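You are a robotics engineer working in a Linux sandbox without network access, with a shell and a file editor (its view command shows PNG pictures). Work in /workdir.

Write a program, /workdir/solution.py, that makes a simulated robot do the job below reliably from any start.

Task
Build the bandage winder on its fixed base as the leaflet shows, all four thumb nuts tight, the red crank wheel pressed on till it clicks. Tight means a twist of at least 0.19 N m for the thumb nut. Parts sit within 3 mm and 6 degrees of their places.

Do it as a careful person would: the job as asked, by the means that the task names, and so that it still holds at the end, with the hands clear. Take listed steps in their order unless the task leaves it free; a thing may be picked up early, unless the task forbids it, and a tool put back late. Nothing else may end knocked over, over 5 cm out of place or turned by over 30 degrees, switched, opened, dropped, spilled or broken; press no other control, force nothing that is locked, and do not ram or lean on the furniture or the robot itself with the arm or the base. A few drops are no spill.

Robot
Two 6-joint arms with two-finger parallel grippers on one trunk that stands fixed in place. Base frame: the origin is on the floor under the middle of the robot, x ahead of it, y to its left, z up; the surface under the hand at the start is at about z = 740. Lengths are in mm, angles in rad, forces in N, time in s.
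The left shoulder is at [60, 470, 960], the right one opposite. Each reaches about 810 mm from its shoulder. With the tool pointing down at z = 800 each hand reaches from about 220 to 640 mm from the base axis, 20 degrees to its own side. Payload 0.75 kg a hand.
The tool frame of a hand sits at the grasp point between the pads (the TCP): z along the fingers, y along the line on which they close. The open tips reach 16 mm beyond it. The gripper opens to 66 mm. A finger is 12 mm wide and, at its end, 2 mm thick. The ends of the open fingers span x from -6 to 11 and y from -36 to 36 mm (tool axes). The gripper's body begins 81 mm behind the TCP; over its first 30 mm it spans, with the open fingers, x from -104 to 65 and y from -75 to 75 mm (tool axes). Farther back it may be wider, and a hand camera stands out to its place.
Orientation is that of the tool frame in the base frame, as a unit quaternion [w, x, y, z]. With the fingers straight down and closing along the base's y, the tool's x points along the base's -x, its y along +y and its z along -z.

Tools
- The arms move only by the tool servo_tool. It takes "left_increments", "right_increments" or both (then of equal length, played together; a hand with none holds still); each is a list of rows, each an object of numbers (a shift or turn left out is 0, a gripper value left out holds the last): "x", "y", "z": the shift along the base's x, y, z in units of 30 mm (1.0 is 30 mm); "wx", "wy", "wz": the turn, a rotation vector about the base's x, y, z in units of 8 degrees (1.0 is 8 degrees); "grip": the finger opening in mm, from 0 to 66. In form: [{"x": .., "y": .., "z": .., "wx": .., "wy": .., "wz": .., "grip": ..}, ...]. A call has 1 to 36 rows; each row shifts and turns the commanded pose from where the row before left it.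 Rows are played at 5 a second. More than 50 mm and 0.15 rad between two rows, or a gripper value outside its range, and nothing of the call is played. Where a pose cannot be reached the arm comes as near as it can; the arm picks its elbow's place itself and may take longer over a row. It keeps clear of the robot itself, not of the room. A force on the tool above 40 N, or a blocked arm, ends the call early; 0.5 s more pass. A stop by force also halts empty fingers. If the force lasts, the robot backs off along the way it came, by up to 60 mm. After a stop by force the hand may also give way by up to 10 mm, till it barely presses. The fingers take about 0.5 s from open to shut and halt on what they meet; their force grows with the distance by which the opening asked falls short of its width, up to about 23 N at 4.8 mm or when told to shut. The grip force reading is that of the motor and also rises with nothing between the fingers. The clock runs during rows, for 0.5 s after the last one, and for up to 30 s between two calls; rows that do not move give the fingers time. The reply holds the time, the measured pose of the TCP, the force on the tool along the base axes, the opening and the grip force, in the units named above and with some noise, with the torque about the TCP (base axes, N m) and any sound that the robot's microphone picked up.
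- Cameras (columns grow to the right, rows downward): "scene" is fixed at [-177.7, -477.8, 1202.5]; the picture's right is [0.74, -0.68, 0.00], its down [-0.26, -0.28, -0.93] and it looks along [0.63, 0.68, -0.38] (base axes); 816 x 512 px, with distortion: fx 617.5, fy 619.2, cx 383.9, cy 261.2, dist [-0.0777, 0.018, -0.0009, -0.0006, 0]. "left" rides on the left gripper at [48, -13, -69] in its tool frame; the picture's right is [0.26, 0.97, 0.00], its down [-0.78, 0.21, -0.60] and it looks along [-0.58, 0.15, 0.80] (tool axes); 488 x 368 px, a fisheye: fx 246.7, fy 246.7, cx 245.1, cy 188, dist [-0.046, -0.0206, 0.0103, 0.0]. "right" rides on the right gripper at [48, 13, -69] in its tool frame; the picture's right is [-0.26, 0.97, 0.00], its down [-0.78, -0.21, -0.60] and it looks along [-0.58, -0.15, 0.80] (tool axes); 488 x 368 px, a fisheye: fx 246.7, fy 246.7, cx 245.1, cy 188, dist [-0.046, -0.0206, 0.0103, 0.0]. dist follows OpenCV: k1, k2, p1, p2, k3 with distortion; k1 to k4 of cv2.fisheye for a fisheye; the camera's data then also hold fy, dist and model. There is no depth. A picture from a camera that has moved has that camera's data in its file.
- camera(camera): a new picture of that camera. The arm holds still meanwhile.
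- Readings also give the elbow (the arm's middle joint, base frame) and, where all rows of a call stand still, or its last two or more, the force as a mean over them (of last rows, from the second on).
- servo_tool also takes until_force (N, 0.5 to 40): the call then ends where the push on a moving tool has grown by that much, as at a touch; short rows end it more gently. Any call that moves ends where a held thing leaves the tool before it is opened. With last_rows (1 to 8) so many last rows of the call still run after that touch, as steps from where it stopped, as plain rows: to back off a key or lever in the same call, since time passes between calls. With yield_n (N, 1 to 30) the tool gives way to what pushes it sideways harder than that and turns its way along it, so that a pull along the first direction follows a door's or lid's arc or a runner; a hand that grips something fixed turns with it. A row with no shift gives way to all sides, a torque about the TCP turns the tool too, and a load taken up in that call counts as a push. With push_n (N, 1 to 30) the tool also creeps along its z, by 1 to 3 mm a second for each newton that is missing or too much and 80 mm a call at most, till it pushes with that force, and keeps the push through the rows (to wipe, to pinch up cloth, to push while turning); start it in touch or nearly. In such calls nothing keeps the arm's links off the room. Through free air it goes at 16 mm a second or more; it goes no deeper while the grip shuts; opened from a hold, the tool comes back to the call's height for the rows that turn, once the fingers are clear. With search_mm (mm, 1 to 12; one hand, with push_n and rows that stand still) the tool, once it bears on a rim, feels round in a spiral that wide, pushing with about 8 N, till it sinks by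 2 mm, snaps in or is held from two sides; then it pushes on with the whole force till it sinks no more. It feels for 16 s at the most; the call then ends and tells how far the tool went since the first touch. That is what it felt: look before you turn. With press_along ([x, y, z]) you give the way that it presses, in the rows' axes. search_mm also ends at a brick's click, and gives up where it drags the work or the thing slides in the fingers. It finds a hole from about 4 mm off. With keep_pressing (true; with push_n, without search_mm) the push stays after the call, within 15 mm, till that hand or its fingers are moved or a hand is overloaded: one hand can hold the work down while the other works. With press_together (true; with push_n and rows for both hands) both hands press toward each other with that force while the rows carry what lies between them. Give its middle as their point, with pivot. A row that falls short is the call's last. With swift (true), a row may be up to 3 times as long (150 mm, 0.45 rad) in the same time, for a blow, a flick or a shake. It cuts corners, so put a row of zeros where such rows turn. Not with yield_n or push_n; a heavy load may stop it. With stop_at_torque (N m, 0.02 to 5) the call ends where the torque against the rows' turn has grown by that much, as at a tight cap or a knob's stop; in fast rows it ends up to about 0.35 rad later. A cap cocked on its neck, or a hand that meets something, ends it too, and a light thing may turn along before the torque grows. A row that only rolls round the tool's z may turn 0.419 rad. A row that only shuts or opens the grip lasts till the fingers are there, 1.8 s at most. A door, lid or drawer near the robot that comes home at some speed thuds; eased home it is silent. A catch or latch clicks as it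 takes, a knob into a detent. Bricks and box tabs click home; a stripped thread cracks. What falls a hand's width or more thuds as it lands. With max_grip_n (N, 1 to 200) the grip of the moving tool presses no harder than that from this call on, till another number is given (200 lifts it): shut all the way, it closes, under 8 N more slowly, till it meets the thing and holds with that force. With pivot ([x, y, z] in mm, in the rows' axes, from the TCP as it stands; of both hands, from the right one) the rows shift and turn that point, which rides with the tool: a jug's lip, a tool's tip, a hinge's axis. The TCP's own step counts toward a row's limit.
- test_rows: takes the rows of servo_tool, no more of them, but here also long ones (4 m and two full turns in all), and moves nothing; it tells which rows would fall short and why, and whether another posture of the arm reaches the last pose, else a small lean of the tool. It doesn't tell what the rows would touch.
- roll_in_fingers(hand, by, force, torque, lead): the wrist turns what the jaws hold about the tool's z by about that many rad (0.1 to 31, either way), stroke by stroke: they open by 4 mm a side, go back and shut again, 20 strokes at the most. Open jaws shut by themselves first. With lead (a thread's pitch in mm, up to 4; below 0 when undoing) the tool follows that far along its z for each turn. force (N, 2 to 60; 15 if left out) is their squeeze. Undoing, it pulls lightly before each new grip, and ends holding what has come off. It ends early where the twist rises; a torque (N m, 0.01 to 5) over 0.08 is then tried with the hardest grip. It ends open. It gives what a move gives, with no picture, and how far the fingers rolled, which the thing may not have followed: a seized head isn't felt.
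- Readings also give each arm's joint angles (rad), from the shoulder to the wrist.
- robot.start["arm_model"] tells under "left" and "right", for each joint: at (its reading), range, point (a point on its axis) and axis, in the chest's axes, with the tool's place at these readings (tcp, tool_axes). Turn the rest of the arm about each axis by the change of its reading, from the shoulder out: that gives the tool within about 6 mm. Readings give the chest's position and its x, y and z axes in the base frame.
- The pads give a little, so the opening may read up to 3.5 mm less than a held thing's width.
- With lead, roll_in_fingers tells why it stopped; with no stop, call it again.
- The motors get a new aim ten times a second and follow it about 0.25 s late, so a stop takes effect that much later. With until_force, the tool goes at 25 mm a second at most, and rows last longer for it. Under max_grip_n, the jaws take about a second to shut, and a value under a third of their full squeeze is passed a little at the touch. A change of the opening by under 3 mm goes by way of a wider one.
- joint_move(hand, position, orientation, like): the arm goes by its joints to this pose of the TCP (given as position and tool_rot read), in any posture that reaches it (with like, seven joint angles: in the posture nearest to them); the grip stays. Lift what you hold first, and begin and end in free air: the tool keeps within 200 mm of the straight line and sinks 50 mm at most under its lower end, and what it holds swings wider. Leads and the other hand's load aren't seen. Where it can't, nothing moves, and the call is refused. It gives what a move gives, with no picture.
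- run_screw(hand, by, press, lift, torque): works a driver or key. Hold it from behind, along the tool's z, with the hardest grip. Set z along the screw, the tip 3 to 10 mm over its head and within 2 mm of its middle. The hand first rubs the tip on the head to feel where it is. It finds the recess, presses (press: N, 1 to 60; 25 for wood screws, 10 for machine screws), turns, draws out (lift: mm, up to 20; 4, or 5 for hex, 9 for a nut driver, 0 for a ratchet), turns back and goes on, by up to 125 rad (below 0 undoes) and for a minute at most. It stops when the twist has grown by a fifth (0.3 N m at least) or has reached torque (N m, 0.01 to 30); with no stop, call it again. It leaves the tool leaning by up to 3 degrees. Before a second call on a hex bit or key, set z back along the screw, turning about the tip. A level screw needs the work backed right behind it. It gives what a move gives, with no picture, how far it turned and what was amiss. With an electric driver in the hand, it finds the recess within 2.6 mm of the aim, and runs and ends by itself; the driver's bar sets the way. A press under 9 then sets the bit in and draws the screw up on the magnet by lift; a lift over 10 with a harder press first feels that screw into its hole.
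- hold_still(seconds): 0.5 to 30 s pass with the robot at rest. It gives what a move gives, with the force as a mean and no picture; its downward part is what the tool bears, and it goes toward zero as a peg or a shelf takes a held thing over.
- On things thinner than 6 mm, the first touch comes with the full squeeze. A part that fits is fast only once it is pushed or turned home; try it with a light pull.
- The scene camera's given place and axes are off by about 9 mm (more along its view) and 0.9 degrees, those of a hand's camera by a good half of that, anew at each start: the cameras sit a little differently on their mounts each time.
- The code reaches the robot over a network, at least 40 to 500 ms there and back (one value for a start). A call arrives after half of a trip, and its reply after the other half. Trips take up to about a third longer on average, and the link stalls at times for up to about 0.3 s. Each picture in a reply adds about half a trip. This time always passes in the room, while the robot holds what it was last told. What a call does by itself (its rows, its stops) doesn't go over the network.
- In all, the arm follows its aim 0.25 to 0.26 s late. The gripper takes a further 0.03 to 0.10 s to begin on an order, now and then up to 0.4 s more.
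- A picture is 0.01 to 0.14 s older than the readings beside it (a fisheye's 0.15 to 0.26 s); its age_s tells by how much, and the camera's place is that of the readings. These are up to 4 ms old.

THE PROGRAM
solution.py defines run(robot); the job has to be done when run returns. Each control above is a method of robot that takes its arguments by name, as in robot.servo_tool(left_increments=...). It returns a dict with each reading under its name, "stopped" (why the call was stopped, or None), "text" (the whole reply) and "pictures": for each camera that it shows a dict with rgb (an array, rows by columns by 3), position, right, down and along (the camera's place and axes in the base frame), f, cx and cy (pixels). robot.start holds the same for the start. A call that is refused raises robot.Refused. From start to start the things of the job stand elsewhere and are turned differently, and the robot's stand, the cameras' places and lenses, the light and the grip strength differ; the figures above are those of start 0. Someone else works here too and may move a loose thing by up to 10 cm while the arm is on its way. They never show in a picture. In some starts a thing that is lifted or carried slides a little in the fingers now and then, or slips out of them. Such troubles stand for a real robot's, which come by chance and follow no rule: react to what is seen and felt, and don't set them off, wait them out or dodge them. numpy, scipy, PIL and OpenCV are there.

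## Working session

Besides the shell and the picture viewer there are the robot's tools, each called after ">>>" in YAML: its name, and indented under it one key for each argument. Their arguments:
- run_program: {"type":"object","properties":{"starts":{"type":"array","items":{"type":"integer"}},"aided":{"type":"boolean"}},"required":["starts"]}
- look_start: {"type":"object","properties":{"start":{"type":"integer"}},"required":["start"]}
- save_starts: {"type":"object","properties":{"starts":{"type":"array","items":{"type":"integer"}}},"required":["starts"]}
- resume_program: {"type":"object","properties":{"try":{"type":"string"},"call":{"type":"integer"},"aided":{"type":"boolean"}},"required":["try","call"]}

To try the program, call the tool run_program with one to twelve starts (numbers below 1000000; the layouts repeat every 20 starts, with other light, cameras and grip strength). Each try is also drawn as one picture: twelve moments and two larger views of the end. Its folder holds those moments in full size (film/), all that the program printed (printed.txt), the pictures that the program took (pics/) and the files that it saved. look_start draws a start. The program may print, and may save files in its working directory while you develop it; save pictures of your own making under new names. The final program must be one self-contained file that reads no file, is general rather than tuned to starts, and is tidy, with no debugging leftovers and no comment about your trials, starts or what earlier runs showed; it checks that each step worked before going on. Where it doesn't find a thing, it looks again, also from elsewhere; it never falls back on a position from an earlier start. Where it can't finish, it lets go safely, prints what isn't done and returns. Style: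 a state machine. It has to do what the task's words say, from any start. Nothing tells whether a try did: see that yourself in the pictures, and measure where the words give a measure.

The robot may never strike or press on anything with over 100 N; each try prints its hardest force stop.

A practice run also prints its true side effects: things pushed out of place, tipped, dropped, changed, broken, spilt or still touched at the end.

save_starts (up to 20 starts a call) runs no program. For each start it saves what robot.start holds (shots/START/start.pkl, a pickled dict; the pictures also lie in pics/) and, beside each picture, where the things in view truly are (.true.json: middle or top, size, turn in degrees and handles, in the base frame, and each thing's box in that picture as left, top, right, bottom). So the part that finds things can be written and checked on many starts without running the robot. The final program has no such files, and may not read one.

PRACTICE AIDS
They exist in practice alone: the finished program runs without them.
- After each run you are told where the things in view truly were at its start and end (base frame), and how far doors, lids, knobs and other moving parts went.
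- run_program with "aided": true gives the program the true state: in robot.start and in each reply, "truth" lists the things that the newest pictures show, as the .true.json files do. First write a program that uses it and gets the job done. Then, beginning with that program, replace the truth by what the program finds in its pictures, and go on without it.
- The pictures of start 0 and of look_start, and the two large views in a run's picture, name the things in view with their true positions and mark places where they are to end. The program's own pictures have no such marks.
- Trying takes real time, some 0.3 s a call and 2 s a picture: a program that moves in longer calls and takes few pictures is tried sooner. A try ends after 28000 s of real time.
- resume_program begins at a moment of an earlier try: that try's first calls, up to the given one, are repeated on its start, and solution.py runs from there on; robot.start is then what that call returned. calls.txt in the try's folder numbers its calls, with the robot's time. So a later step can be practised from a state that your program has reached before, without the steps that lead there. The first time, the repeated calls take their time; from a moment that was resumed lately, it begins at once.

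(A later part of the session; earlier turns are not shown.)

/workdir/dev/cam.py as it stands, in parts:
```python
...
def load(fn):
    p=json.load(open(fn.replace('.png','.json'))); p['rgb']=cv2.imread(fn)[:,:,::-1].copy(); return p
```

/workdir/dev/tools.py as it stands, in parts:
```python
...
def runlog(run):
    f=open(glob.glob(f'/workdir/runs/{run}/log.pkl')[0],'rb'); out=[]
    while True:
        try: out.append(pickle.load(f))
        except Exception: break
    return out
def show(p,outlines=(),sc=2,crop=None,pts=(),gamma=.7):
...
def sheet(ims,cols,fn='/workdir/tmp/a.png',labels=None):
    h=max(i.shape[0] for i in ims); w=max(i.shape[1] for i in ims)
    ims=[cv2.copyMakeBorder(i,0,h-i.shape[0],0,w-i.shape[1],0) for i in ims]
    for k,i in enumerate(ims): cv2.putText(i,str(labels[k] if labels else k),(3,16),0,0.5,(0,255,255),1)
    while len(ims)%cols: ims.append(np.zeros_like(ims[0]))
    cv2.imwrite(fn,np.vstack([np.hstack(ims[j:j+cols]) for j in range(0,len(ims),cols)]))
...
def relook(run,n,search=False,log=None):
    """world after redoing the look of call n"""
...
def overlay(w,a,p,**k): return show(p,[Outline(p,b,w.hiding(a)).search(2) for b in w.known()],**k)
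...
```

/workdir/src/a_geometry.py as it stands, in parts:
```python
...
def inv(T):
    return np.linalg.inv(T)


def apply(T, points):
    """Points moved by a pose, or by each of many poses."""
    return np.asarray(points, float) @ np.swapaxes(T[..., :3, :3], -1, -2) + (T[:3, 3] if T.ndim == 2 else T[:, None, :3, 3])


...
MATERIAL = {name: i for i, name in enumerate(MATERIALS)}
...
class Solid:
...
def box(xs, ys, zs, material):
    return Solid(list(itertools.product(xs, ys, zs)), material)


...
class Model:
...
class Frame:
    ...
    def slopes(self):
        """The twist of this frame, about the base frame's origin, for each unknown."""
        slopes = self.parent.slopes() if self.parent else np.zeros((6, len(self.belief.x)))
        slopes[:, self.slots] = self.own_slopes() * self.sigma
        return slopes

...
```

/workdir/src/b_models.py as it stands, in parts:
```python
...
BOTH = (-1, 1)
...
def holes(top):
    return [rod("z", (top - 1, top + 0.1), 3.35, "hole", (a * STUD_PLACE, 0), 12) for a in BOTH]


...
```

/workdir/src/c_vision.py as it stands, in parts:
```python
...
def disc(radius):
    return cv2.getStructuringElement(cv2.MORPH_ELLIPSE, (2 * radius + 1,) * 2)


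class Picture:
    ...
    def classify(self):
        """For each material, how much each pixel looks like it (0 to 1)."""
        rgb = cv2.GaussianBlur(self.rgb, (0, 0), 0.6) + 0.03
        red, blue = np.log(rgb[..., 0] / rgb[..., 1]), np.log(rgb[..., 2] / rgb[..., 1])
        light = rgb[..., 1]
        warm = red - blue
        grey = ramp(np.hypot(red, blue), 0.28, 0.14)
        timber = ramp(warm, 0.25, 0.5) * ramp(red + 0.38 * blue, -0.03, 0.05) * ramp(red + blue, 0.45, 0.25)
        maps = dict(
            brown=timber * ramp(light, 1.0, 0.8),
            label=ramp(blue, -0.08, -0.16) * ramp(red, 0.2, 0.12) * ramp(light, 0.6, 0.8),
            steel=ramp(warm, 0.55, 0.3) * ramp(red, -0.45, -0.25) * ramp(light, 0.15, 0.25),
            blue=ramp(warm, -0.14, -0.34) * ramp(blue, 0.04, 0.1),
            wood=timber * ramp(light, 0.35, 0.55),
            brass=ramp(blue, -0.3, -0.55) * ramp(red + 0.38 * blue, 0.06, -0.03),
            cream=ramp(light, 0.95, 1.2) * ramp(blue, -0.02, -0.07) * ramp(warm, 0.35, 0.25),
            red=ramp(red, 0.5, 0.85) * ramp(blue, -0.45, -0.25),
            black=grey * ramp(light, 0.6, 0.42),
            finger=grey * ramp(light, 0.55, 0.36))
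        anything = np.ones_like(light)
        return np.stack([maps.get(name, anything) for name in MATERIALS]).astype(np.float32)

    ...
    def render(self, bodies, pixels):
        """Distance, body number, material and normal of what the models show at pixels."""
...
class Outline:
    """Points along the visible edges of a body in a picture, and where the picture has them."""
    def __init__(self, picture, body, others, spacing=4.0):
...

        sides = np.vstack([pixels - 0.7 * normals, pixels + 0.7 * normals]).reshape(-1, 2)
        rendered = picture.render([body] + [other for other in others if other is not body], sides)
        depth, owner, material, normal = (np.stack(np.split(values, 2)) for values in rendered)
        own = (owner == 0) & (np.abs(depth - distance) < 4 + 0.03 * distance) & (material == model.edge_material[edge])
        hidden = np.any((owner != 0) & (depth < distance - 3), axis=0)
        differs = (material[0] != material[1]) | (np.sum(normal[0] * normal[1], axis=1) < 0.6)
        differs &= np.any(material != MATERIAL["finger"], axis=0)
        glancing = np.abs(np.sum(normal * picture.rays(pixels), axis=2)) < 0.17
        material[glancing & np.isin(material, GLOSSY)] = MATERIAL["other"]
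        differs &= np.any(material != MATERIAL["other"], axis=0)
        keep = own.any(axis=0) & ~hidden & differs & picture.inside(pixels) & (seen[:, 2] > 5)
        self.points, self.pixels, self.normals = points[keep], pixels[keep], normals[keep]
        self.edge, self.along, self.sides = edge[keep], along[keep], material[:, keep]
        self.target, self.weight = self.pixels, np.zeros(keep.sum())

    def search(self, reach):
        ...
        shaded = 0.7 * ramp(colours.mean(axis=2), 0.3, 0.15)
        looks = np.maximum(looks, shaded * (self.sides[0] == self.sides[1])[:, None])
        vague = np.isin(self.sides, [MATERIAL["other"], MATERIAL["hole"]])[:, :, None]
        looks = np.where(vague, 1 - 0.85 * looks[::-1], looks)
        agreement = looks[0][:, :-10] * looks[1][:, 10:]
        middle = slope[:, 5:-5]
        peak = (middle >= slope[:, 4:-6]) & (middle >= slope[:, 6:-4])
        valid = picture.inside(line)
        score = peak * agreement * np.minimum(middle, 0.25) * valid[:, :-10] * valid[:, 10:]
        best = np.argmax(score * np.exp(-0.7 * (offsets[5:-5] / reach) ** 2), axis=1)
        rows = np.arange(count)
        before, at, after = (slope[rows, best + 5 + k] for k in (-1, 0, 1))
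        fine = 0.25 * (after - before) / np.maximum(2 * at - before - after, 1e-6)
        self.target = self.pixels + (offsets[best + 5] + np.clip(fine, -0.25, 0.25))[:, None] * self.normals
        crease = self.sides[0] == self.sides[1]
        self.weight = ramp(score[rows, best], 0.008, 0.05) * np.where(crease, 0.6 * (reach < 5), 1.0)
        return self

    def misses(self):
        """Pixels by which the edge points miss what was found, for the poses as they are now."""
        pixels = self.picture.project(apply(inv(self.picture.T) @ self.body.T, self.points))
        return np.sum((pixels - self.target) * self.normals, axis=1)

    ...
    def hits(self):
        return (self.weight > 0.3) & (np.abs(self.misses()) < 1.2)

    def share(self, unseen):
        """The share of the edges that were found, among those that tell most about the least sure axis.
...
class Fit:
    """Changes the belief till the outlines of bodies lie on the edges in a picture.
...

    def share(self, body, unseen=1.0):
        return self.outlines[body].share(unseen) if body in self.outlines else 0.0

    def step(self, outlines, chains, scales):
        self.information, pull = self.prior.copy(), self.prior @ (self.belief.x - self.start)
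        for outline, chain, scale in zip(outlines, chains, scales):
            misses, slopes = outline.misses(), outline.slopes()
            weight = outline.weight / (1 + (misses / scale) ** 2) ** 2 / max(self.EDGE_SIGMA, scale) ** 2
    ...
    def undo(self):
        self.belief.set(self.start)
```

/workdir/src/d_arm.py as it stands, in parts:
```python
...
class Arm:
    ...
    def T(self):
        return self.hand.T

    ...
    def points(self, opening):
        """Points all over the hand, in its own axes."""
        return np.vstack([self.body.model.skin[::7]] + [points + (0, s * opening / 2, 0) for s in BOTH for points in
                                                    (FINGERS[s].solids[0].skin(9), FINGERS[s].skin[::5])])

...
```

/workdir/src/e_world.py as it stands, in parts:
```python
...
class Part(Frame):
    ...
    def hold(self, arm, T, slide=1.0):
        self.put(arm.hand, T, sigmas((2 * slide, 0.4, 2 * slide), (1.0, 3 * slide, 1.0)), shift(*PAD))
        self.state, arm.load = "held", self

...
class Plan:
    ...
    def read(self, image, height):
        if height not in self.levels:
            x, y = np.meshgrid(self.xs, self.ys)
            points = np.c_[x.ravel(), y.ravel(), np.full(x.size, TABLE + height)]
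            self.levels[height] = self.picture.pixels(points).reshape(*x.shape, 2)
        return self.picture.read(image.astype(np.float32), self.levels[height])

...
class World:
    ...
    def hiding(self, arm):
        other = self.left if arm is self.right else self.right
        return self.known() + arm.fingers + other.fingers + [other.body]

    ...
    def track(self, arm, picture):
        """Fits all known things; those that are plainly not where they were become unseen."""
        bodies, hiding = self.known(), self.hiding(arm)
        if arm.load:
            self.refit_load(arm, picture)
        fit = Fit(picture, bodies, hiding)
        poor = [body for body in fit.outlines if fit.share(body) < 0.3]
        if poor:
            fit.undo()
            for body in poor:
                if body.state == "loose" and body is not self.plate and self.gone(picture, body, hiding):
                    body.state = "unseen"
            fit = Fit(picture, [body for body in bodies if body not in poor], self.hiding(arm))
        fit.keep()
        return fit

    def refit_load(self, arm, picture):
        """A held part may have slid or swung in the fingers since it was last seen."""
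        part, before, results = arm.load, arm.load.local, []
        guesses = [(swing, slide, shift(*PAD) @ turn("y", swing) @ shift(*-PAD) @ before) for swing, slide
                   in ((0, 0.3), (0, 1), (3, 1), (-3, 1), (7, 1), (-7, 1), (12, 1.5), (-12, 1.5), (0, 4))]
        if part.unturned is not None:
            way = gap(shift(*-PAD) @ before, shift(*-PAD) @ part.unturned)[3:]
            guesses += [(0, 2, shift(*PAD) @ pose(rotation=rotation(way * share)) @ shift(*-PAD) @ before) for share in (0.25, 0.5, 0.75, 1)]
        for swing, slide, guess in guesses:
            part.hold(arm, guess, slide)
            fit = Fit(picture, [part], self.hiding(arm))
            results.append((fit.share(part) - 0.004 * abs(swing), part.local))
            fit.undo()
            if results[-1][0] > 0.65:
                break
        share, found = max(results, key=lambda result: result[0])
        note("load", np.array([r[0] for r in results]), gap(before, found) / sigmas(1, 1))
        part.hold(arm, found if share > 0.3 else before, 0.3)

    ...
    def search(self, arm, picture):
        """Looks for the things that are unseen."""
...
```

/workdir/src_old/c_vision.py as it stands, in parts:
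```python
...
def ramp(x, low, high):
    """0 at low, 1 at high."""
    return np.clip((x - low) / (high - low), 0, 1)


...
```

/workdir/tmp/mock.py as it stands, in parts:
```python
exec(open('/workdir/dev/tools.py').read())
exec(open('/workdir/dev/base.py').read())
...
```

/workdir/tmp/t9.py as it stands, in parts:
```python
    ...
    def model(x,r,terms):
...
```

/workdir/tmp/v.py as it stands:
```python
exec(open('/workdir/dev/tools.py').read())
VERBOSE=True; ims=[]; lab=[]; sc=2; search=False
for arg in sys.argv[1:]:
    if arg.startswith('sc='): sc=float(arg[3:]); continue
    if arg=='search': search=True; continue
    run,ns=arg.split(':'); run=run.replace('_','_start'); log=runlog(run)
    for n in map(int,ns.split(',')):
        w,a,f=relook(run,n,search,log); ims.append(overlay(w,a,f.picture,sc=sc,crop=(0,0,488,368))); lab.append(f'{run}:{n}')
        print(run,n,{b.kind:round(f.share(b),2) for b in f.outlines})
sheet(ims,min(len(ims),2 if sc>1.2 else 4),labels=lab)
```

```bash
cd /workdir; export OMP_NUM_THREADS=1; python tmp/v.py sc=1.3 013_19:107,117,119 013_8:120,141,144 2>&1 | tail -12; python - <<'E'
import cv2
im=cv2.imread('/workdir/tmp/a.png'); print(im.shape)
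E
```

```text
013_start19 107 {'rack': 0.52, 'roller': 0.98, 'bearing': 0.62}
load [0.36 0.36 0.24 0.41 0.38 0.4  0.35 0.38 0.36] [ 0.07 -0.06 -0.63  0.   -1.11  0.17]
013_start19 117 {'plate': 0.7, 'cheek': 0.66, 'roller': 0.42, 'nut': 0.93, 'wheel': 0.77}
load [0.26 0.26 0.25 0.17 0.22 0.16 0.2  0.15 0.26] [ 0.   -0.02  0.01  0.    0.02  0.06]
013_start19 119 {'plate': 0.82, 'cheek': 0.71, 'spindle': 0.87, 'nut': 0.92, 'wheel': 0.78}
013_start8 120 {'plate': 0.75, 'rack': 0.59, 'cheek': 0.71, 'roller': 0.38, 'bearing': 0.92, 'spindle': 0.83, 'nut': 0.88, 'wheel': 0.65}
load [0.35 0.35 0.34 0.35 0.25 0.28 0.23 0.21 0.35] [-0.02  0.03 -0.03  0.03  0.07 -0.03]
013_start8 141 {'plate': 0.69, 'cheek': 0.43, 'roller': 0.35, 'bearing': 0.46, 'bar': 0.91, 'nut': 0.86}
load [0.11 0.09 0.07 0.04 0.06 0.08 0.04 0.12 0.16] [  0.03   0.01  -0.6    0.   -12.91  -0.04]
013_start8 144 {'plate': 0.84, 'rack': 0.36, 'bar': 0.89, 'nut': 0.85}
(1434, 1268, 3)
```

View /workdir/tmp/a.png

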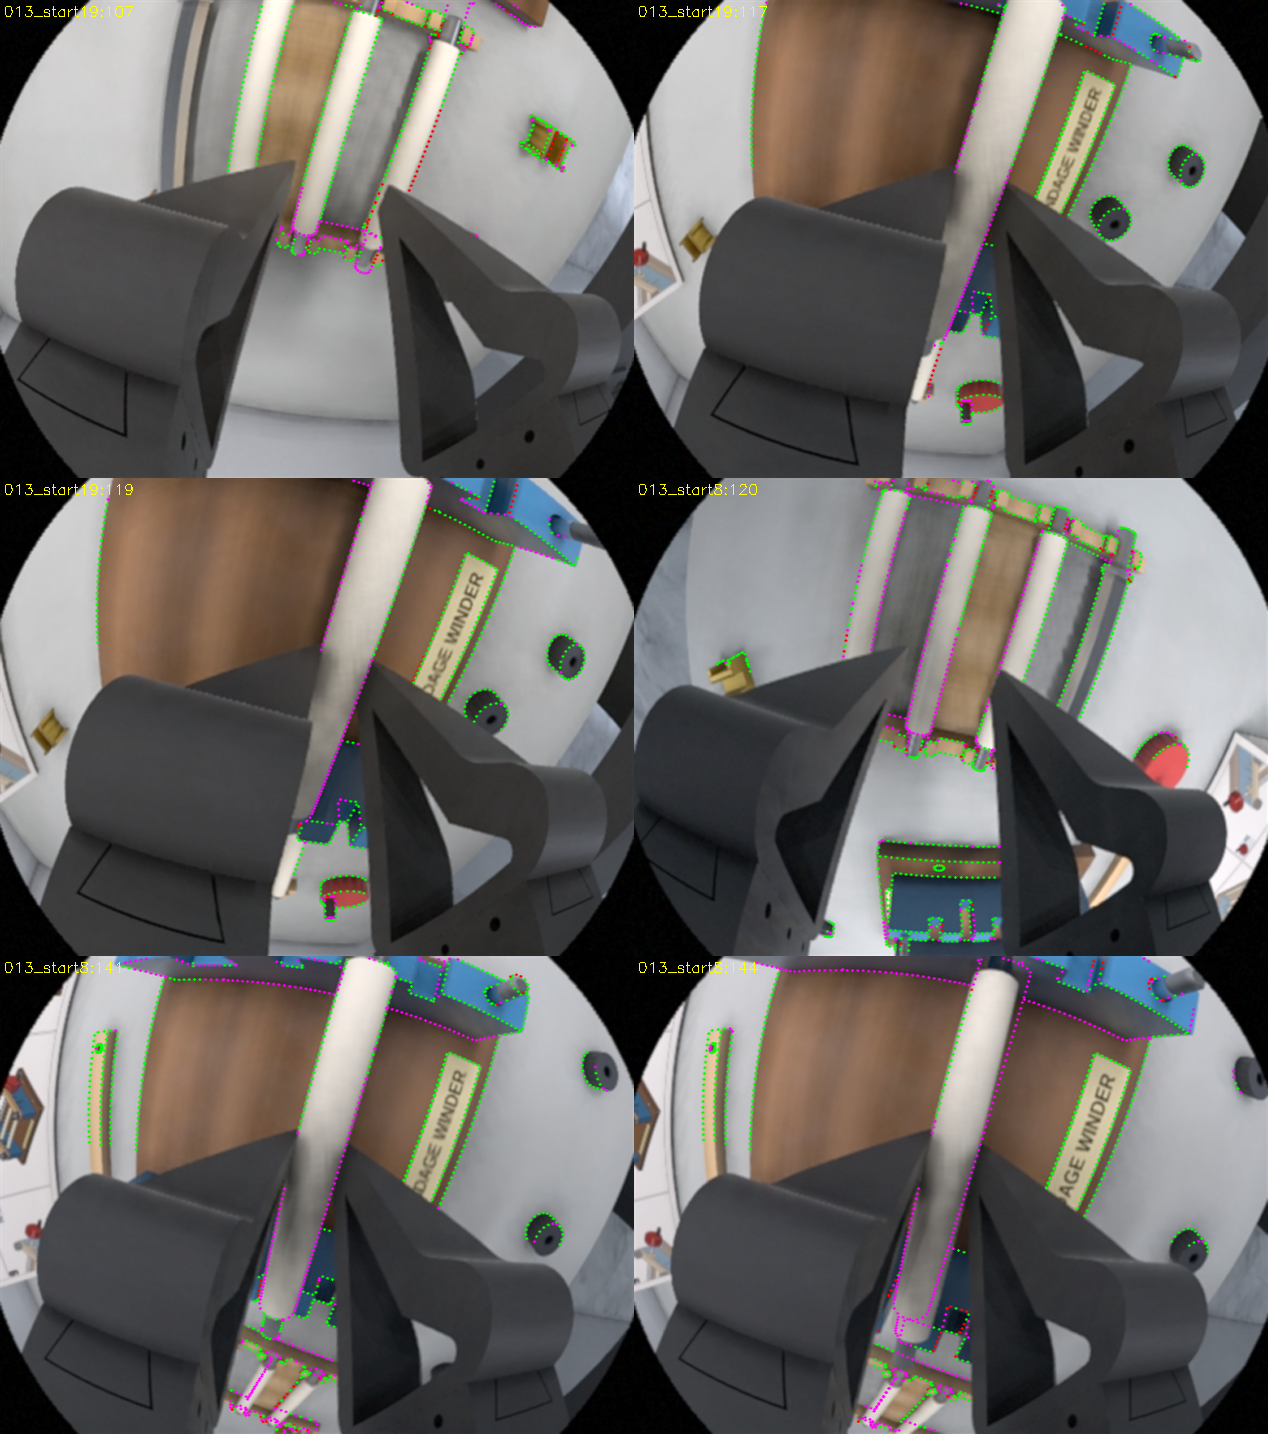

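```bash
cd /workdir; export OMP_NUM_THREADS=1; cat > tmp/c1.py <<'E'
exec(open('/workdir/dev/tools.py').read())
def stats(p,mask):
    rgb=cv2.GaussianBlur(p.rgb,(0,0),0.6)+0.03
    r,b,l=np.log(rgb[...,0]/rgb[...,1]),np.log(rgb[...,2]/rgb[...,1]),rgb[...,1]
    out=''
    for lo,hi in((0.2,.5),(.5,.8),(.8,1.0),(1.0,2)):
        m=mask&(l>lo)&(l<=hi)
        if m.sum()>20: out+=f' | {lo}:{m.sum():5d} r{np.median(r[m]):+.2f} b{np.median(b[m]):+.2f}±{b[m].std():.2f}'
    return out
for run,ns in (('013_start19',(107,117)),('013_start8',(120,141)),('013_start0',(129,)),('013_start3',None),('013_start11',None),('013_start14',None),('013_start16',None)):
    log=runlog(run)
    if ns is None:
        L=open(f'runs/{run}/notes.txt').read().split('pick roller 1')[1]
        ns=[int(l[1:l.index(']')]) for l in L.split('\n') if ' near ' in l or ' look ' in l][:2]
    for n in ns:
        w,a,f=relook(run,n,False,log); p=f.picture
        rr,cc=np.indices(p.valid.shape); px=np.c_[cc.ravel(),rr.ravel()].astype(float)
        d,o,m,nn=p.render(w.hiding(a),px); m=m.reshape(rr.shape); o=o.reshape(rr.shape)
        er=lambda x: cv2.erode((x&p.valid).astype(np.uint8),disc(2))>0
        print(run[4:],n,'cream',stats(p,er(m==MATERIAL['cream'])))
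        print(run[4:],n,'table',stats(p,er(o<0)))
E
python tmp/c1.py
```

```text
start19 107 cream  | 0.8:  156 r+0.06 b-0.11±0.02 | 1.0: 5181 r+0.06 b-0.08±0.01
start19 107 table  | 0.2: 3087 r+0.02 b-0.04±0.06 | 0.5: 8938 r-0.00 b-0.00±0.05 | 0.8:22537 r-0.00 b-0.00±0.04 | 1.0:27480 r+0.00 b-0.00±0.02
start19 117 cream  | 0.2:  211 r+0.06 b-0.10±0.01 | 0.5: 2086 r+0.05 b-0.09±0.01 | 0.8:  839 r+0.06 b-0.09±0.01 | 1.0: 4887 r+0.05 b-0.07±0.01
start19 117 table  | 0.2: 1063 r+0.00 b+0.02±0.03 | 0.5: 3083 r-0.03 b+0.05±0.05 | 0.8: 7228 r-0.00 b+0.00±0.02 | 1.0:12120 r-0.00 b+0.01±0.01
start8 120 cream  | 0.5:  515 r+0.02 b-0.06±0.01 | 0.8: 1534 r+0.03 b-0.07±0.01 | 1.0: 5077 r+0.03 b-0.06±0.01
start8 120 table  | 0.2: 4033 r-0.01 b-0.02±0.03 | 0.5: 5875 r-0.02 b+0.02±0.03 | 0.8:18340 r-0.03 b+0.03±0.02 | 1.0:26764 r-0.02 b+0.03±0.01
start8 141 cream  | 0.2:  955 r+0.03 b-0.05±0.01 | 0.5: 2267 r+0.03 b-0.05±0.01 | 0.8:  953 r+0.04 b-0.05±0.00 | 1.0: 4796 r+0.04 b-0.05±0.00
start8 141 table  | 0.2:  409 r+0.19 b-0.10±0.25 | 0.5: 3603 r-0.02 b+0.03±0.05 | 0.8: 9037 r-0.02 b+0.03±0.01 | 1.0:14594 r-0.01 b+0.02±0.01
start0 129 cream  | 0.5:  200 r+0.06 b-0.12±0.02 | 0.8: 1458 r+0.06 b-0.10±0.02 | 1.0:12012 r+0.05 b-0.08±0.01
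start0 129 table  | 0.2: 4319 r+0.00 b-0.03±0.02 | 0.5: 7572 r-0.02 b+0.02±0.04 | 0.8:23614 r-0.01 b+0.02±0.03 | 1.0:19477 r-0.01 b+0.01±0.02
start3 77 cream  | 0.2:   27 r+0.06 b-0.09±0.01 | 0.5:  733 r+0.05 b-0.10±0.02 | 0.8: 1097 r+0.05 b-0.09±0.02 | 1.0: 7280 r+0.04 b-0.07±0.01
start3 77 table  | 0.2: 7870 r+0.00 b-0.03±0.07 | 0.5: 8473 r-0.01 b+0.01±0.03 | 0.8:20440 r-0.01 b+0.01±0.03 | 1.0:20829 r-0.01 b+0.01±0.02
start3 83 cream  | 0.2:  454 r+0.04 b-0.08±0.01 | 0.5: 1135 r+0.05 b-0.09±0.01 | 0.8:  814 r+0.05 b-0.09±0.01 | 1.0: 4720 r+0.05 b-0.08±0.01
start3 83 table  | 0.2: 3927 r-0.03 b+0.05±0.03 | 0.5: 3442 r-0.01 b+0.00±0.04 | 0.8:11278 r-0.01 b+0.00±0.03 | 1.0:18091 r-0.00 b+0.00±0.01
start11 100 cream  | 0.2:  167 r+0.04 b-0.08±0.03 | 0.5: 1636 r+0.05 b-0.08±0.03 | 0.8: 1668 r+0.06 b-0.10±0.02 | 1.0:10088 r+0.05 b-0.07±0.02
start11 100 table  | 0.2: 4247 r+0.02 b-0.04±0.03 | 0.5:12000 r-0.01 b+0.02±0.04 | 0.8:14977 r-0.01 b+0.02±0.03 | 1.0:21212 r-0.01 b+0.01±0.02
start11 106 cream  | 0.2:  625 r+0.03 b-0.07±0.04 | 0.5: 2438 r+0.05 b-0.10±0.01 | 0.8:  717 r+0.06 b-0.10±0.01 | 1.0: 5759 r+0.05 b-0.08±0.01
start11 106 table  | 0.2:  388 r-0.03 b+0.07±0.19 | 0.5: 5907 r-0.03 b+0.08±0.07 | 0.8:14137 r-0.01 b+0.00±0.04 | 1.0:14067 r+0.00 b-0.00±0.02
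start14 104 cream  | 0.5:  874 r+0.05 b-0.10±0.02 | 0.8: 1440 r+0.06 b-0.10±0.02 | 1.0:10473 r+0.05 b-0.07±0.01
start14 104 table  | 0.2: 6535 r+0.01 b-0.03±0.07 | 0.5:10847 r-0.01 b+0.02±0.04 | 0.8:16980 r-0.01 b+0.01±0.02 | 1.0:20979 r-0.01 b+0.01±0.01
start14 110 cream  | 0.2:  734 r+0.04 b-0.09±0.01 | 0.5: 2091 r+0.05 b-0.09±0.01 | 0.8:  731 r+0.05 b-0.09±0.01 | 1.0: 5042 r+0.05 b-0.08±0.01
start14 110 table  | 0.2: 3262 r-0.03 b+0.11±0.06 | 0.5: 5131 r-0.01 b+0.01±0.04 | 0.8:12543 r-0.01 b+0.00±0.02 | 1.0:17170 r-0.00 b-0.00±0.02
start16 80 cream  | 0.2:   21 r+0.06 b-0.15±0.02 | 0.5: 1174 r+0.05 b-0.10±0.03 | 0.8: 1589 r+0.06 b-0.10±0.02 | 1.0:10786 r+0.05 b-0.07±0.01
start16 80 table  | 0.2: 5002 r-0.00 b-0.02±0.12 | 0.5:18349 r-0.01 b+0.01±0.04 | 0.8:14072 r-0.01 b+0.01±0.02 | 1.0:24059 r-0.01 b+0.02±0.02
start16 86 cream  | 0.2:  748 r+0.04 b-0.08±0.01 | 0.5: 2348 r+0.05 b-0.08±0.01 | 0.8:  840 r+0.05 b-0.08±0.01 | 1.0: 5433 r+0.05 b-0.07±0.01
start16 86 table  | 0.2: 3055 r-0.09 b+0.12±0.11 | 0.5: 3722 r-0.01 b+0.02±0.02 | 0.8:12119 r-0.01 b+0.01±0.01 | 1.0:13293 r-0.00 b+0.01±0.01
```

```bash
cd /workdir; export OMP_NUM_THREADS=1; git init -q 2>/dev/null; git add src dev tmp/*.py >/dev/null 2>&1; git commit -qm "state at run 013" 2>/dev/null; python - <<'E'
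import re
def sub(fn,a,b,n=1):
    s=open(fn).read(); assert s.count(a)>=1,(fn,a); open(fn,'w').write(s.replace(a,b) if n==0 else s.replace(a,b,n))
f='src/c_vision.py'
sub(f,"cream=ramp(light, 0.95, 1.2) * ramp(blue, -0.02, -0.07) * ramp(warm, 0.35, 0.25),",
      "cream=ramp(warm, 0.03, 0.08) * ramp(warm, 0.35, 0.25) * (0.55 * ramp(light, 0.2, 0.3) + 0.45 * ramp(light, 0.95, 1.2)),")
sub(f,"axis=2)) < 0.17\n","axis=2)) < 0.25\n")
sub(f,"""        score = peak * agreement * np.minimum(middle, 0.25) * valid[:, :-10] * valid[:, 10:]
""","""        contrast = middle / np.clip(0.2 + 1.3 * colours[:, 5:-5].mean(axis=2), 0, 1)
        score = peak * agreement * np.minimum(contrast, 0.25) * valid[:, :-10] * valid[:, 10:]
""")
sub(f,"""    def share(self, body, unseen=1.0):
        return self.outlines[body].share(unseen) if body in self.outlines else 0.0
""","""    def share(self, body, unseen=1.0):
        return self.outlines[body].share(unseen) if body in self.outlines else 0.0

    def match(self, body):
        \"\"\"The share of all edges of a body that were found.\"\"\"
        return float(np.mean(self.outlines[body].hits)) if body in self.outlines and len(self.outlines[body].points) else 0.0
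""")
f='src/e_world.py'
sub(f,"if fit.share(body) < 0.3]","if fit.match(body) < 0.3]")
sub(f,"(-12, 1.5), (0, 4))]","(-12, 1.5), (18, 2), (-18, 2), (0, 4))]")
sub(f,"results.append((fit.share(part) - 0.004 * abs(swing), part.local))","results.append((0.75 * fit.match(part) + 0.25 * fit.share(part) - 0.003 * abs(swing), part.local))")
sub(f,"if results[-1][0] > 0.65:","if results[-1][0] > 0.72:")
E
cat > tmp/v.py <<'E'
exec(open('/workdir/dev/tools.py').read())
VERBOSE=True; ims=[]; lab=[]; sc=2; search=False; cols=None; crop=(0,0,488,368); plain=False
for arg in sys.argv[1:]:
    if arg.startswith('sc='): sc=float(arg[3:]); continue
    if arg.startswith('cols='): cols=int(arg[5:]); continue
    if arg.startswith('crop='): crop=eval(arg[5:]); continue
    if arg=='search': search=True; continue
    if arg=='plain': plain=True; continue
    run,ns=arg.split(':'); run=run.replace('_','_start'); log=runlog(run)
    for n in map(int,ns.split(',')):
        w,a,f=relook(run,n,search,log); ims.append(show(f.picture,sc=sc,crop=crop) if plain else overlay(w,a,f.picture,sc=sc,crop=crop)); lab.append(f'{run}:{n}')
        print(run,n,' '.join(f'{b.kind}{"*" if b.state=="held" else ""}:{f.match(b):.2f}/{f.share(b):.2f}' for b in f.outlines))
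sheet(ims,cols or min(len(ims),2 if sc>1.2 else 4),labels=lab)
E
python tmp/v.py sc=1.05 cols=3 013_19:107,117,119 013_8:120,141,144 013_0:70,95,97 2>&1 | tail -22
```

```text
013_start19 107 rack:0.53/0.53 roller:0.82/0.82 roller:1.00/1.00 bearing:0.72/0.65 spindle:0.55/0.27
load [0.8] [-0.01  0.03 -0.07 -0.01 -0.01 -0.07]
013_start19 117 plate:0.95/0.74 cheek:0.79/0.69 cheek:0.90/0.84 roller*:0.94/0.36 nut:0.94/0.93 nut:0.94/0.93 wheel:0.74/0.77
load [0.78] [-0.   -0.02 -0.01 -0.    0.05  0.03]
013_start19 119 plate:0.93/0.82 cheek:0.81/0.64 cheek:0.93/0.91 roller*:0.92/0.36 spindle:0.86/0.87 nut:0.94/0.93 nut:0.96/0.92 wheel:0.75/0.78
013_start8 120 plate:0.84/0.75 rack:0.66/0.60 cheek:0.89/0.80 cheek:0.62/0.71 roller:0.80/0.73 roller:0.80/0.78 roller:0.92/0.91 bearing:0.96/0.92 spindle:0.88/0.77 nut:0.83/0.88 wheel:0.81/0.65
load [0.82] [ 0.02  0.03 -0.06  0.07  0.04 -0.02]
013_start8 141 plate:0.94/0.69 rack:0.36/0.31 cheek:0.87/0.78 cheek:0.85/0.85 roller*:0.87/0.66 bearing:0.33/0.46 bar:0.96/0.91 nut:0.83/0.81 nut:0.96/0.92
load [0.33 0.7  0.29 0.69 0.3  0.7  0.26 0.66 0.23 0.66 0.7 ] [  2.02  -0.07  -0.48   0.01 -14.02   0.11]
013_start8 144 plate:0.97/0.85 rack:0.42/0.36 cheek:0.58/0.40 cheek:0.75/0.20 roller*:0.79/0.43 bar:0.93/0.89 nut:0.94/0.91
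load [0.65 0.59 0.59 0.66 0.57 0.6  0.63 0.7  0.36 0.68 0.75] [ 0.95  0.   -0.6  -0.04 -0.17  0.04]
013_start0 70 plate:0.94/0.84 rack:0.48/0.42 cheek:0.81/0.79 cheek*:0.79/0.60 roller:0.84/0.73 roller:0.71/0.62 roller:0.50/0.53 bar:0.91/0.90 bar:0.61/0.58 nut:0.94/0.94 nut:0.84/0.79 nut:0.94/0.94 nut:0.80/0.80 wheel:0.88/0.77
load [0.69 0.65 0.65 0.64 0.55 0.62 0.33 0.56 0.47 0.25 0.66] [-0.51 -0.15 -0.5   0.02 -0.44  0.17]
013_start0 95 plate:0.93/0.89 rack:0.38/0.26 cheek:0.81/0.69 cheek*:0.69/0.67 roller:0.69/0.59 roller:0.73/0.73 bearing:0.46/0.43 spindle:0.64/0.65 bar:0.98/0.98 bar:0.78/0.76 nut:0.97/0.94 nut:0.97/0.94
load [0.77] [-0.56 -0.24 -0.46  0.57 -0.75  0.04]
013_start0 97 plate:0.94/0.93 rack:0.32/0.25 cheek:0.82/0.68 cheek*:0.77/0.72 roller:0.70/0.65 roller:0.81/0.81 bearing:0.40/0.38 spindle:0.65/0.67 bar:1.00/1.00 bar:0.72/0.66 nut:0.97/0.94 nut:0.96/0.92
```

View /workdir/tmp/a.png

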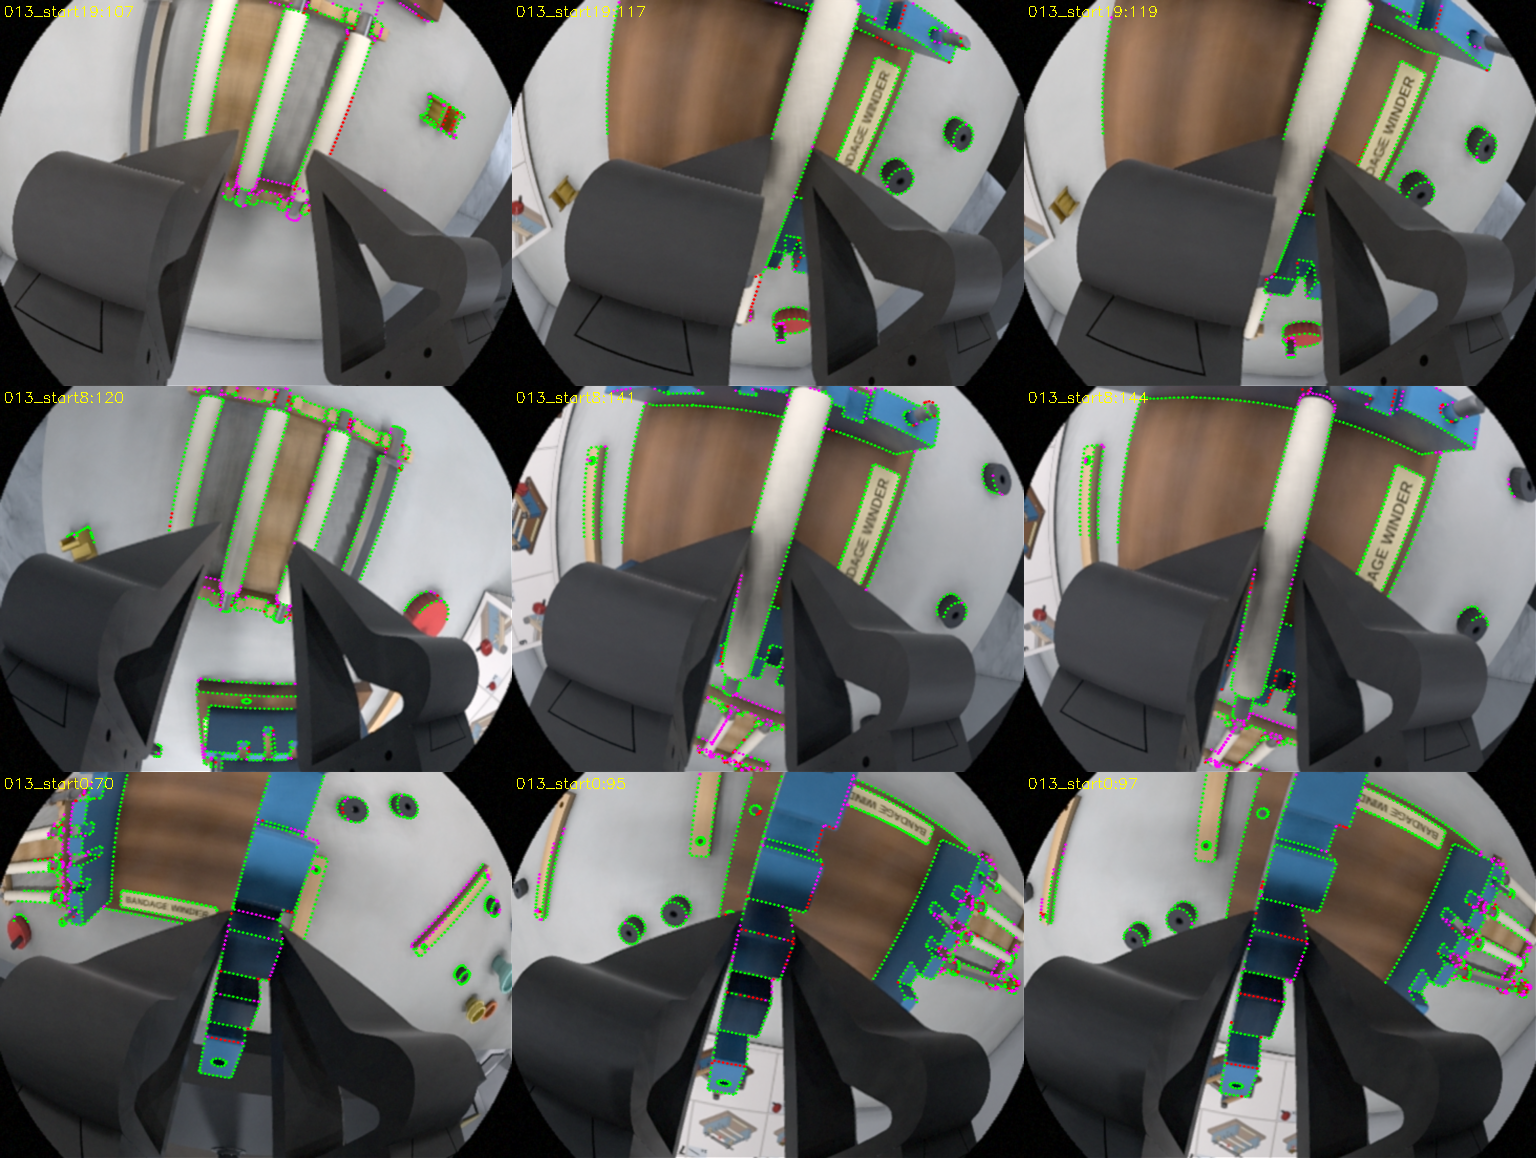

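```bash
cd /workdir; export OMP_NUM_THREADS=1; cat > tmp/c2.py <<'E'
exec(open('/workdir/dev/tools.py').read())
import collections, multiprocessing as mp
def one(a):
    run,n=a
    w,arm,f=relook(run,n); b=arm.load
    if b is None or b.kind!='cheek': return []
    o=Outline(f.picture,b,w.hiding(arm)).search(4); m=o.misses(); s=o.slopes()
    out=[]
    for e in np.unique(o.edge):
        A,B=b.model.points[b.model.edges[e]]
        k=(o.edge==e)&(o.weight>.3)
        if abs(A[0]-B[0])<.01 and abs(A[2]-B[2])<.01 and abs(A[1]-B[1])>10 and k.sum()>2:
            cam=apply(inv(b.T),f.picture.T[:3,3])
            out.append((round(A[0],1),round(A[2],1),int(np.sign(cam[0]-A[0])),float(np.median(-m[k]/s[k,0])),float(np.median(np.abs(s[k,0])))))
    return out
jobs=[]
for run in sorted(glob.glob('runs/013_*')):
    for l in open(run+'/notes.txt'):
        if 'roller 1' in l: break
        if '  look ' in l: jobs.append((run[5:],int(l[1:l.index(']')])))
print(len(jobs))
R=collections.defaultdict(list)
for r in mp.Pool(8).map(one,jobs):
    for x in r: R[x[:3]].append(x[3:])
for k in sorted(R):
    v=np.array(R[k])
    if len(v)>3: print(k,len(v),'dx %.2f ±%.2f  px/mm %.1f'%(np.median(v[:,0]),v[:,0].std(),np.median(v[:,1])))
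E
nproc; time python tmp/c2.py;  python tmp/v.py sc=4 cols=3 "crop=(170,0,320,330)" plain 013_0:97 013_1:88 013_0:35
```

```text
1
115
(np.float64(-82.9), np.float64(55.9), -1) 8 dx 0.00 ±0.06  px/mm 4.8
(np.float64(-82.9), np.float64(55.9), 1) 61 dx -0.01 ±0.33  px/mm 1.4
(np.float64(-52.7), np.float64(41.9), 1) 40 dx 0.47 ±0.73  px/mm 2.0
(np.float64(-52.7), np.float64(55.9), -1) 34 dx 0.09 ±0.46  px/mm 3.6
(np.float64(-52.7), np.float64(55.9), 1) 69 dx 0.59 ±0.76  px/mm 2.1
(np.float64(-43.3), np.float64(41.9), -1) 44 dx 0.15 ±0.42  px/mm 2.9
(np.float64(-43.3), np.float64(55.9), -1) 51 dx -0.01 ±0.68  px/mm 3.3
(np.float64(-43.3), np.float64(55.9), 1) 26 dx 0.43 ±0.24  px/mm 1.7
(np.float64(-28.7), np.float64(23.9), 1) 19 dx 0.48 ±0.26  px/mm 2.1
(np.float64(-28.7), np.float64(55.9), -1) 55 dx -0.11 ±0.25  px/mm 2.8
(np.float64(-28.7), np.float64(55.9), 1) 55 dx 0.30 ±0.52  px/mm 2.5
(np.float64(-19.3), np.float64(23.9), -1) 7 dx -0.19 ±0.06  px/mm 2.1
(np.float64(-19.3), np.float64(55.9), -1) 58 dx -0.50 ±0.98  px/mm 2.4
(np.float64(-19.3), np.float64(55.9), 1) 56 dx 0.23 ±0.22  px/mm 2.9
(np.float64(-4.7), np.float64(41.9), 1) 38 dx -0.45 ±0.52  px/mm 2.7
(np.float64(-4.7), np.float64(55.9), -1) 46 dx -0.20 ±0.21  px/mm 1.8
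(np.float64(-4.7), np.float64(55.9), 1) 46 dx 0.06 ±0.39  px/mm 3.1
(np.float64(4.7), np.float64(41.9), -1) 41 dx 0.06 ±0.23  px/mm 2.6
(np.float64(4.7), np.float64(55.9), -1) 85 dx -0.69 ±0.87  px/mm 2.1
(np.float64(4.7), np.float64(55.9), 1) 17 dx -0.03 ±0.37  px/mm 3.2
(np.float64(25.2), np.float64(35.9), 1) 12 dx -0.22 ±0.10  px/mm 2.8
(np.float64(25.2), np.float64(55.9), -1) 80 dx -0.18 ±0.40  px/mm 1.5
(np.float64(25.2), np.float64(55.9), 1) 15 dx 0.11 ±0.58  px/mm 3.6
(np.float64(48.8), np.float64(35.9), -1) 61 dx -0.06 ±0.26  px/mm 1.9
(np.float64(48.8), np.float64(55.9), -1) 71 dx -2.04 ±1.33  px/mm 1.0
(np.float64(82.9), np.float64(55.9), -1) 45 dx 0.14 ±0.80  px/mm 0.5
load [0.77] [-0.56 -0.24 -0.46  0.57 -0.75  0.04]
013_start0 97 plate:0.94/0.93 rack:0.32/0.25 cheek:0.82/0.68 cheek*:0.77/0.72 roller:0.70/0.65 roller:0.81/0.81 bearing:0.40/0.38 spindle:0.65/0.67 bar:1.00/1.00 bar:0.72/0.66 nut:0.97/0.94 nut:0.96/0.92
load [0.71 0.69 0.7  0.69 0.69 0.68 0.69 0.65 0.59 0.65 0.7 ] [-0.07 -0.29 -0.22  0.34 -0.22  0.08]
013_start1 88 plate:0.74/0.22 rack:0.60/0.60 cheek:0.90/0.78 cheek*:0.75/0.64 roller:0.69/0.62 roller:0.68/0.60 bar:0.69/0.65 bar:0.62/0.62 nut:0.94/0.94 nut:0.91/0.90
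load [0.76] [-0.04  0.11 -0.07 -0.1  -0.07 -0.02]
013_start0 35 plate:0.92/0.88 rack:0.75/0.65 cheek*:0.78/0.75 cheek:0.89/0.87 roller:0.84/0.68 roller:0.83/0.67 roller:0.80/0.65 bearing:0.94/0.88 bearing:0.76/0.73 spindle:0.52/0.42 bar:0.95/0.94 nut:0.88/0.89 wheel:0.77/0.77
real	2m53.805s
user	5m31.698s
sys	0m5.819s
```

View /workdir/tmp/a.png

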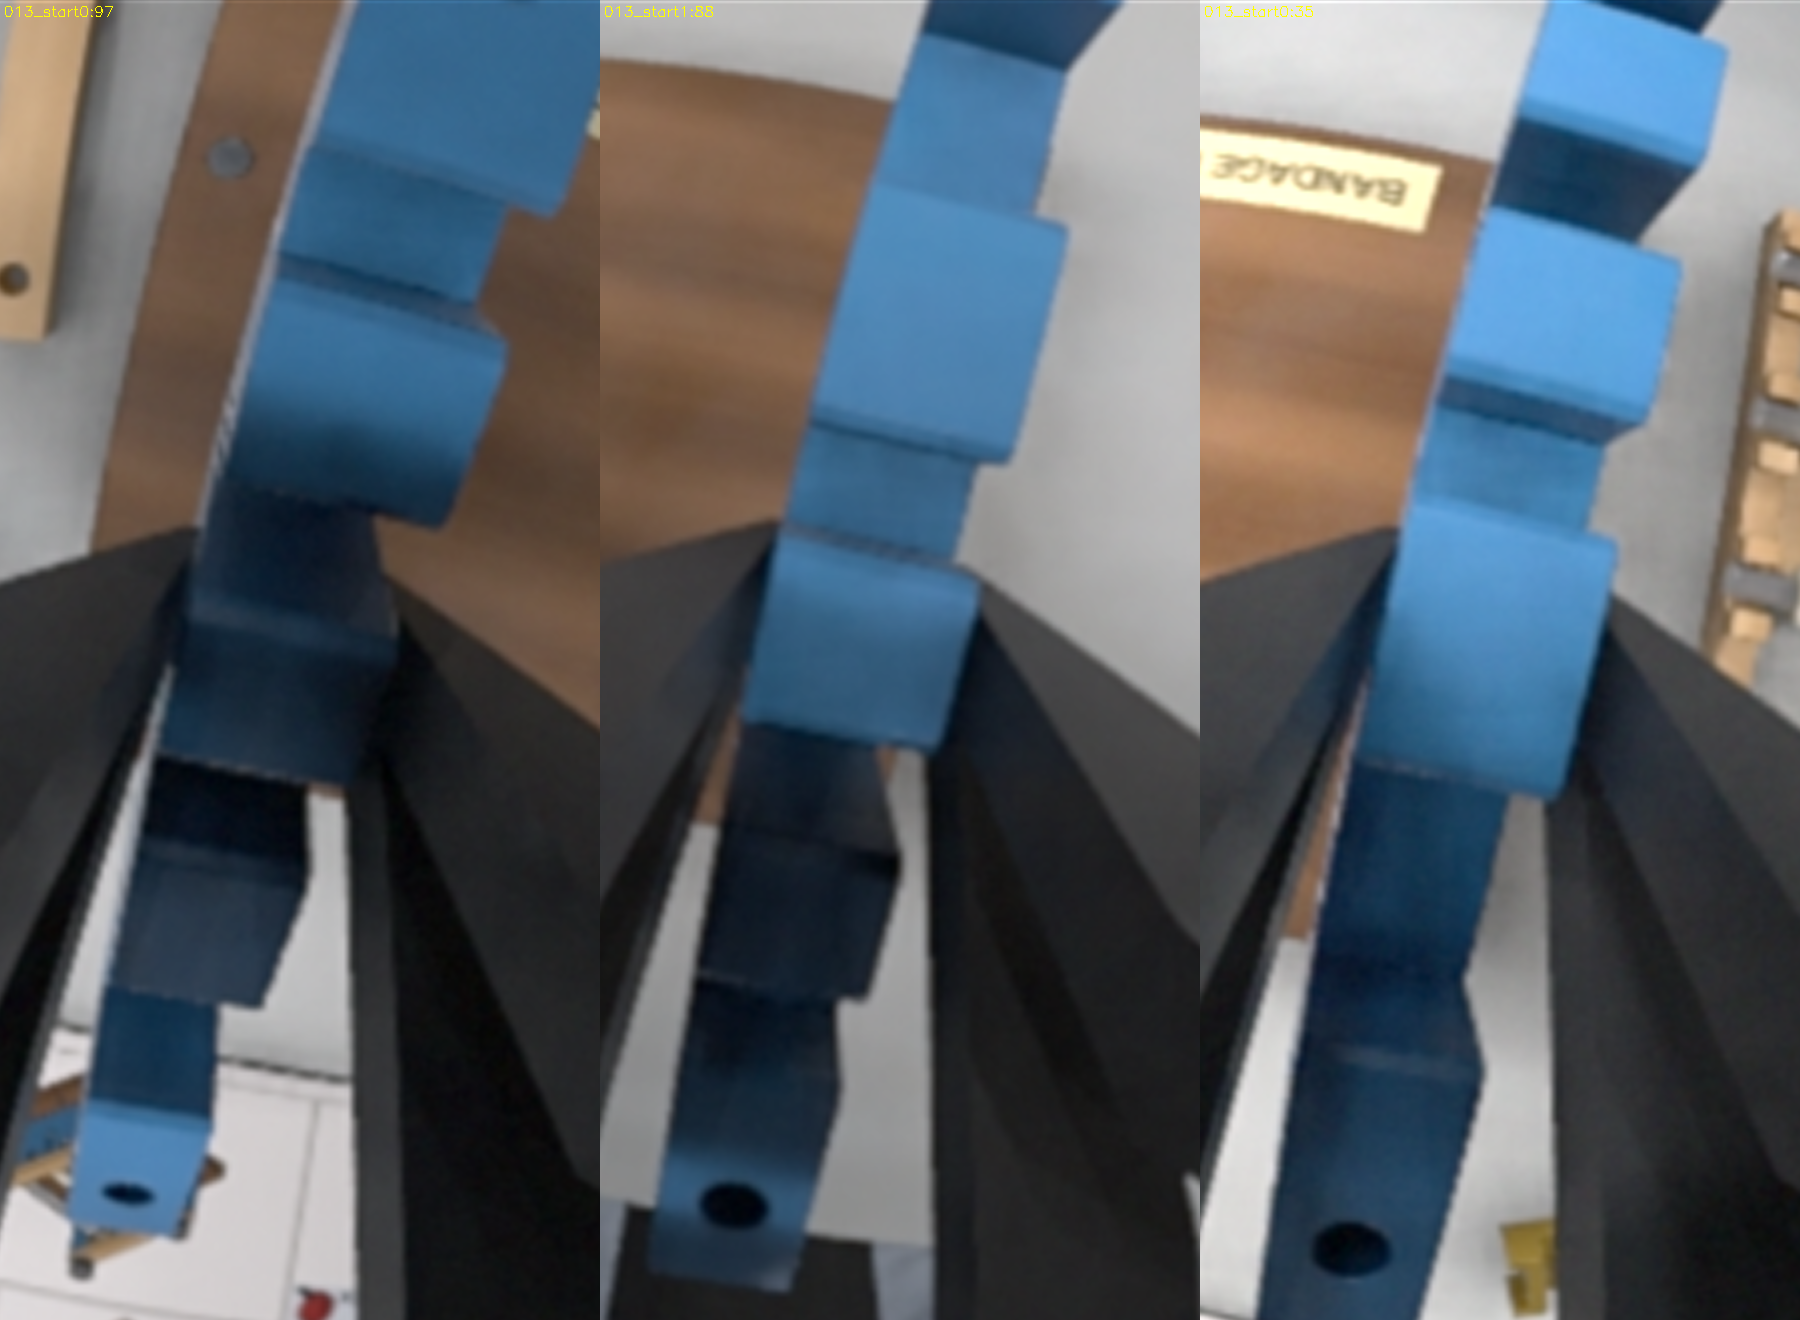

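```bash
cd /workdir; export OMP_NUM_THREADS=1; cat > tmp/c3.py <<'E'
exec(open('/workdir/dev/tools.py').read())
jobs=[]
for run in sorted(glob.glob('runs/013_*')):
    ns=[]
    for l in open(run+'/notes.txt'):
        if 'roller 1' in l: break
        if '  look ' in l and '[' in l[10:]: ns.append(int(l[1:l.index(']')]))
    jobs+=[(run[5:],ns[0]),(run[5:],ns[-3])]
W=[]
for run,n in jobs:
    w,arm,f=relook(run,n); W.append((w,arm,f.picture,arm.load.local))
def model(w,nw,cx,cz):
    cuts=[(-48,w,41.9),(-24,w,23.9),(0,w,41.9),(37,nw,35.9)]
    xs=[-82.9]+[x+a*h for x,h,_ in cuts for a in BOTH]+[82.9]
    S=[box((x-h,x+h),(-7.87,7.87),(0.1,f),'blue') for x,h,f in cuts]
    for a,b in zip(xs[::2],xs[1::2]):
        P=[(a,.1),(b,.1),(a,55.9-cz),(b,55.9-cz),(a+cx*(a>-80),55.9),(b-cx*(b<80),55.9)]
        S.append(Solid([(x,y,z) for x,z in P for y in(-7.87,7.87)],'blue'))
    return Model(*S,*holes(55.9))
for p in [(4.7,11.8,0,0),(4.3,11.5,1,1),(4.3,11.5,1.5,1.5),(4.3,11.5,1.5,1.0),(4.5,11.7,1.5,1.0),(4.1,11.3,1.5,1.0),(4.3,11.5,2,1.4),(4.3,11.5,2.0,0.7)]:
    M=model(*p); R=[]
    for w,arm,pic,loc in W:
        b=arm.load; b.model=M; b.hold(arm,loc,1); f=Fit(pic,[b],w.hiding(arm)); o=f.outlines[b]; g=o.weight>.3
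        R.append((f.match(b),f.share(b),np.mean(np.minimum(o.misses()[g]**2,2))**.5,o.hits.sum())); f.undo()
    print(p,np.mean(R,axis=0).round(3))
E
time python tmp/c3.py
```

```text
(4.7, 11.8, 0, 0) [  0.74   0.61   0.62 235.38]
(4.3, 11.5, 1, 1) [  0.79   0.64   0.53 218.25]
(4.3, 11.5, 1.5, 1.5) [  0.81   0.7    0.52 222.31]
(4.3, 11.5, 1.5, 1.0) [  0.79   0.67   0.57 250.06]
(4.5, 11.7, 1.5, 1.0) [  0.82   0.73   0.54 259.38]
(4.1, 11.3, 1.5, 1.0) [  0.76   0.61   0.58 242.81]
(4.3, 11.5, 2, 1.4) [  0.8    0.68   0.57 252.75]
(4.3, 11.5, 2.0, 0.7) [  0.77   0.64   0.6  243.81]
real	1m15.613s
user	1m10.887s
sys	0m0.608s
```

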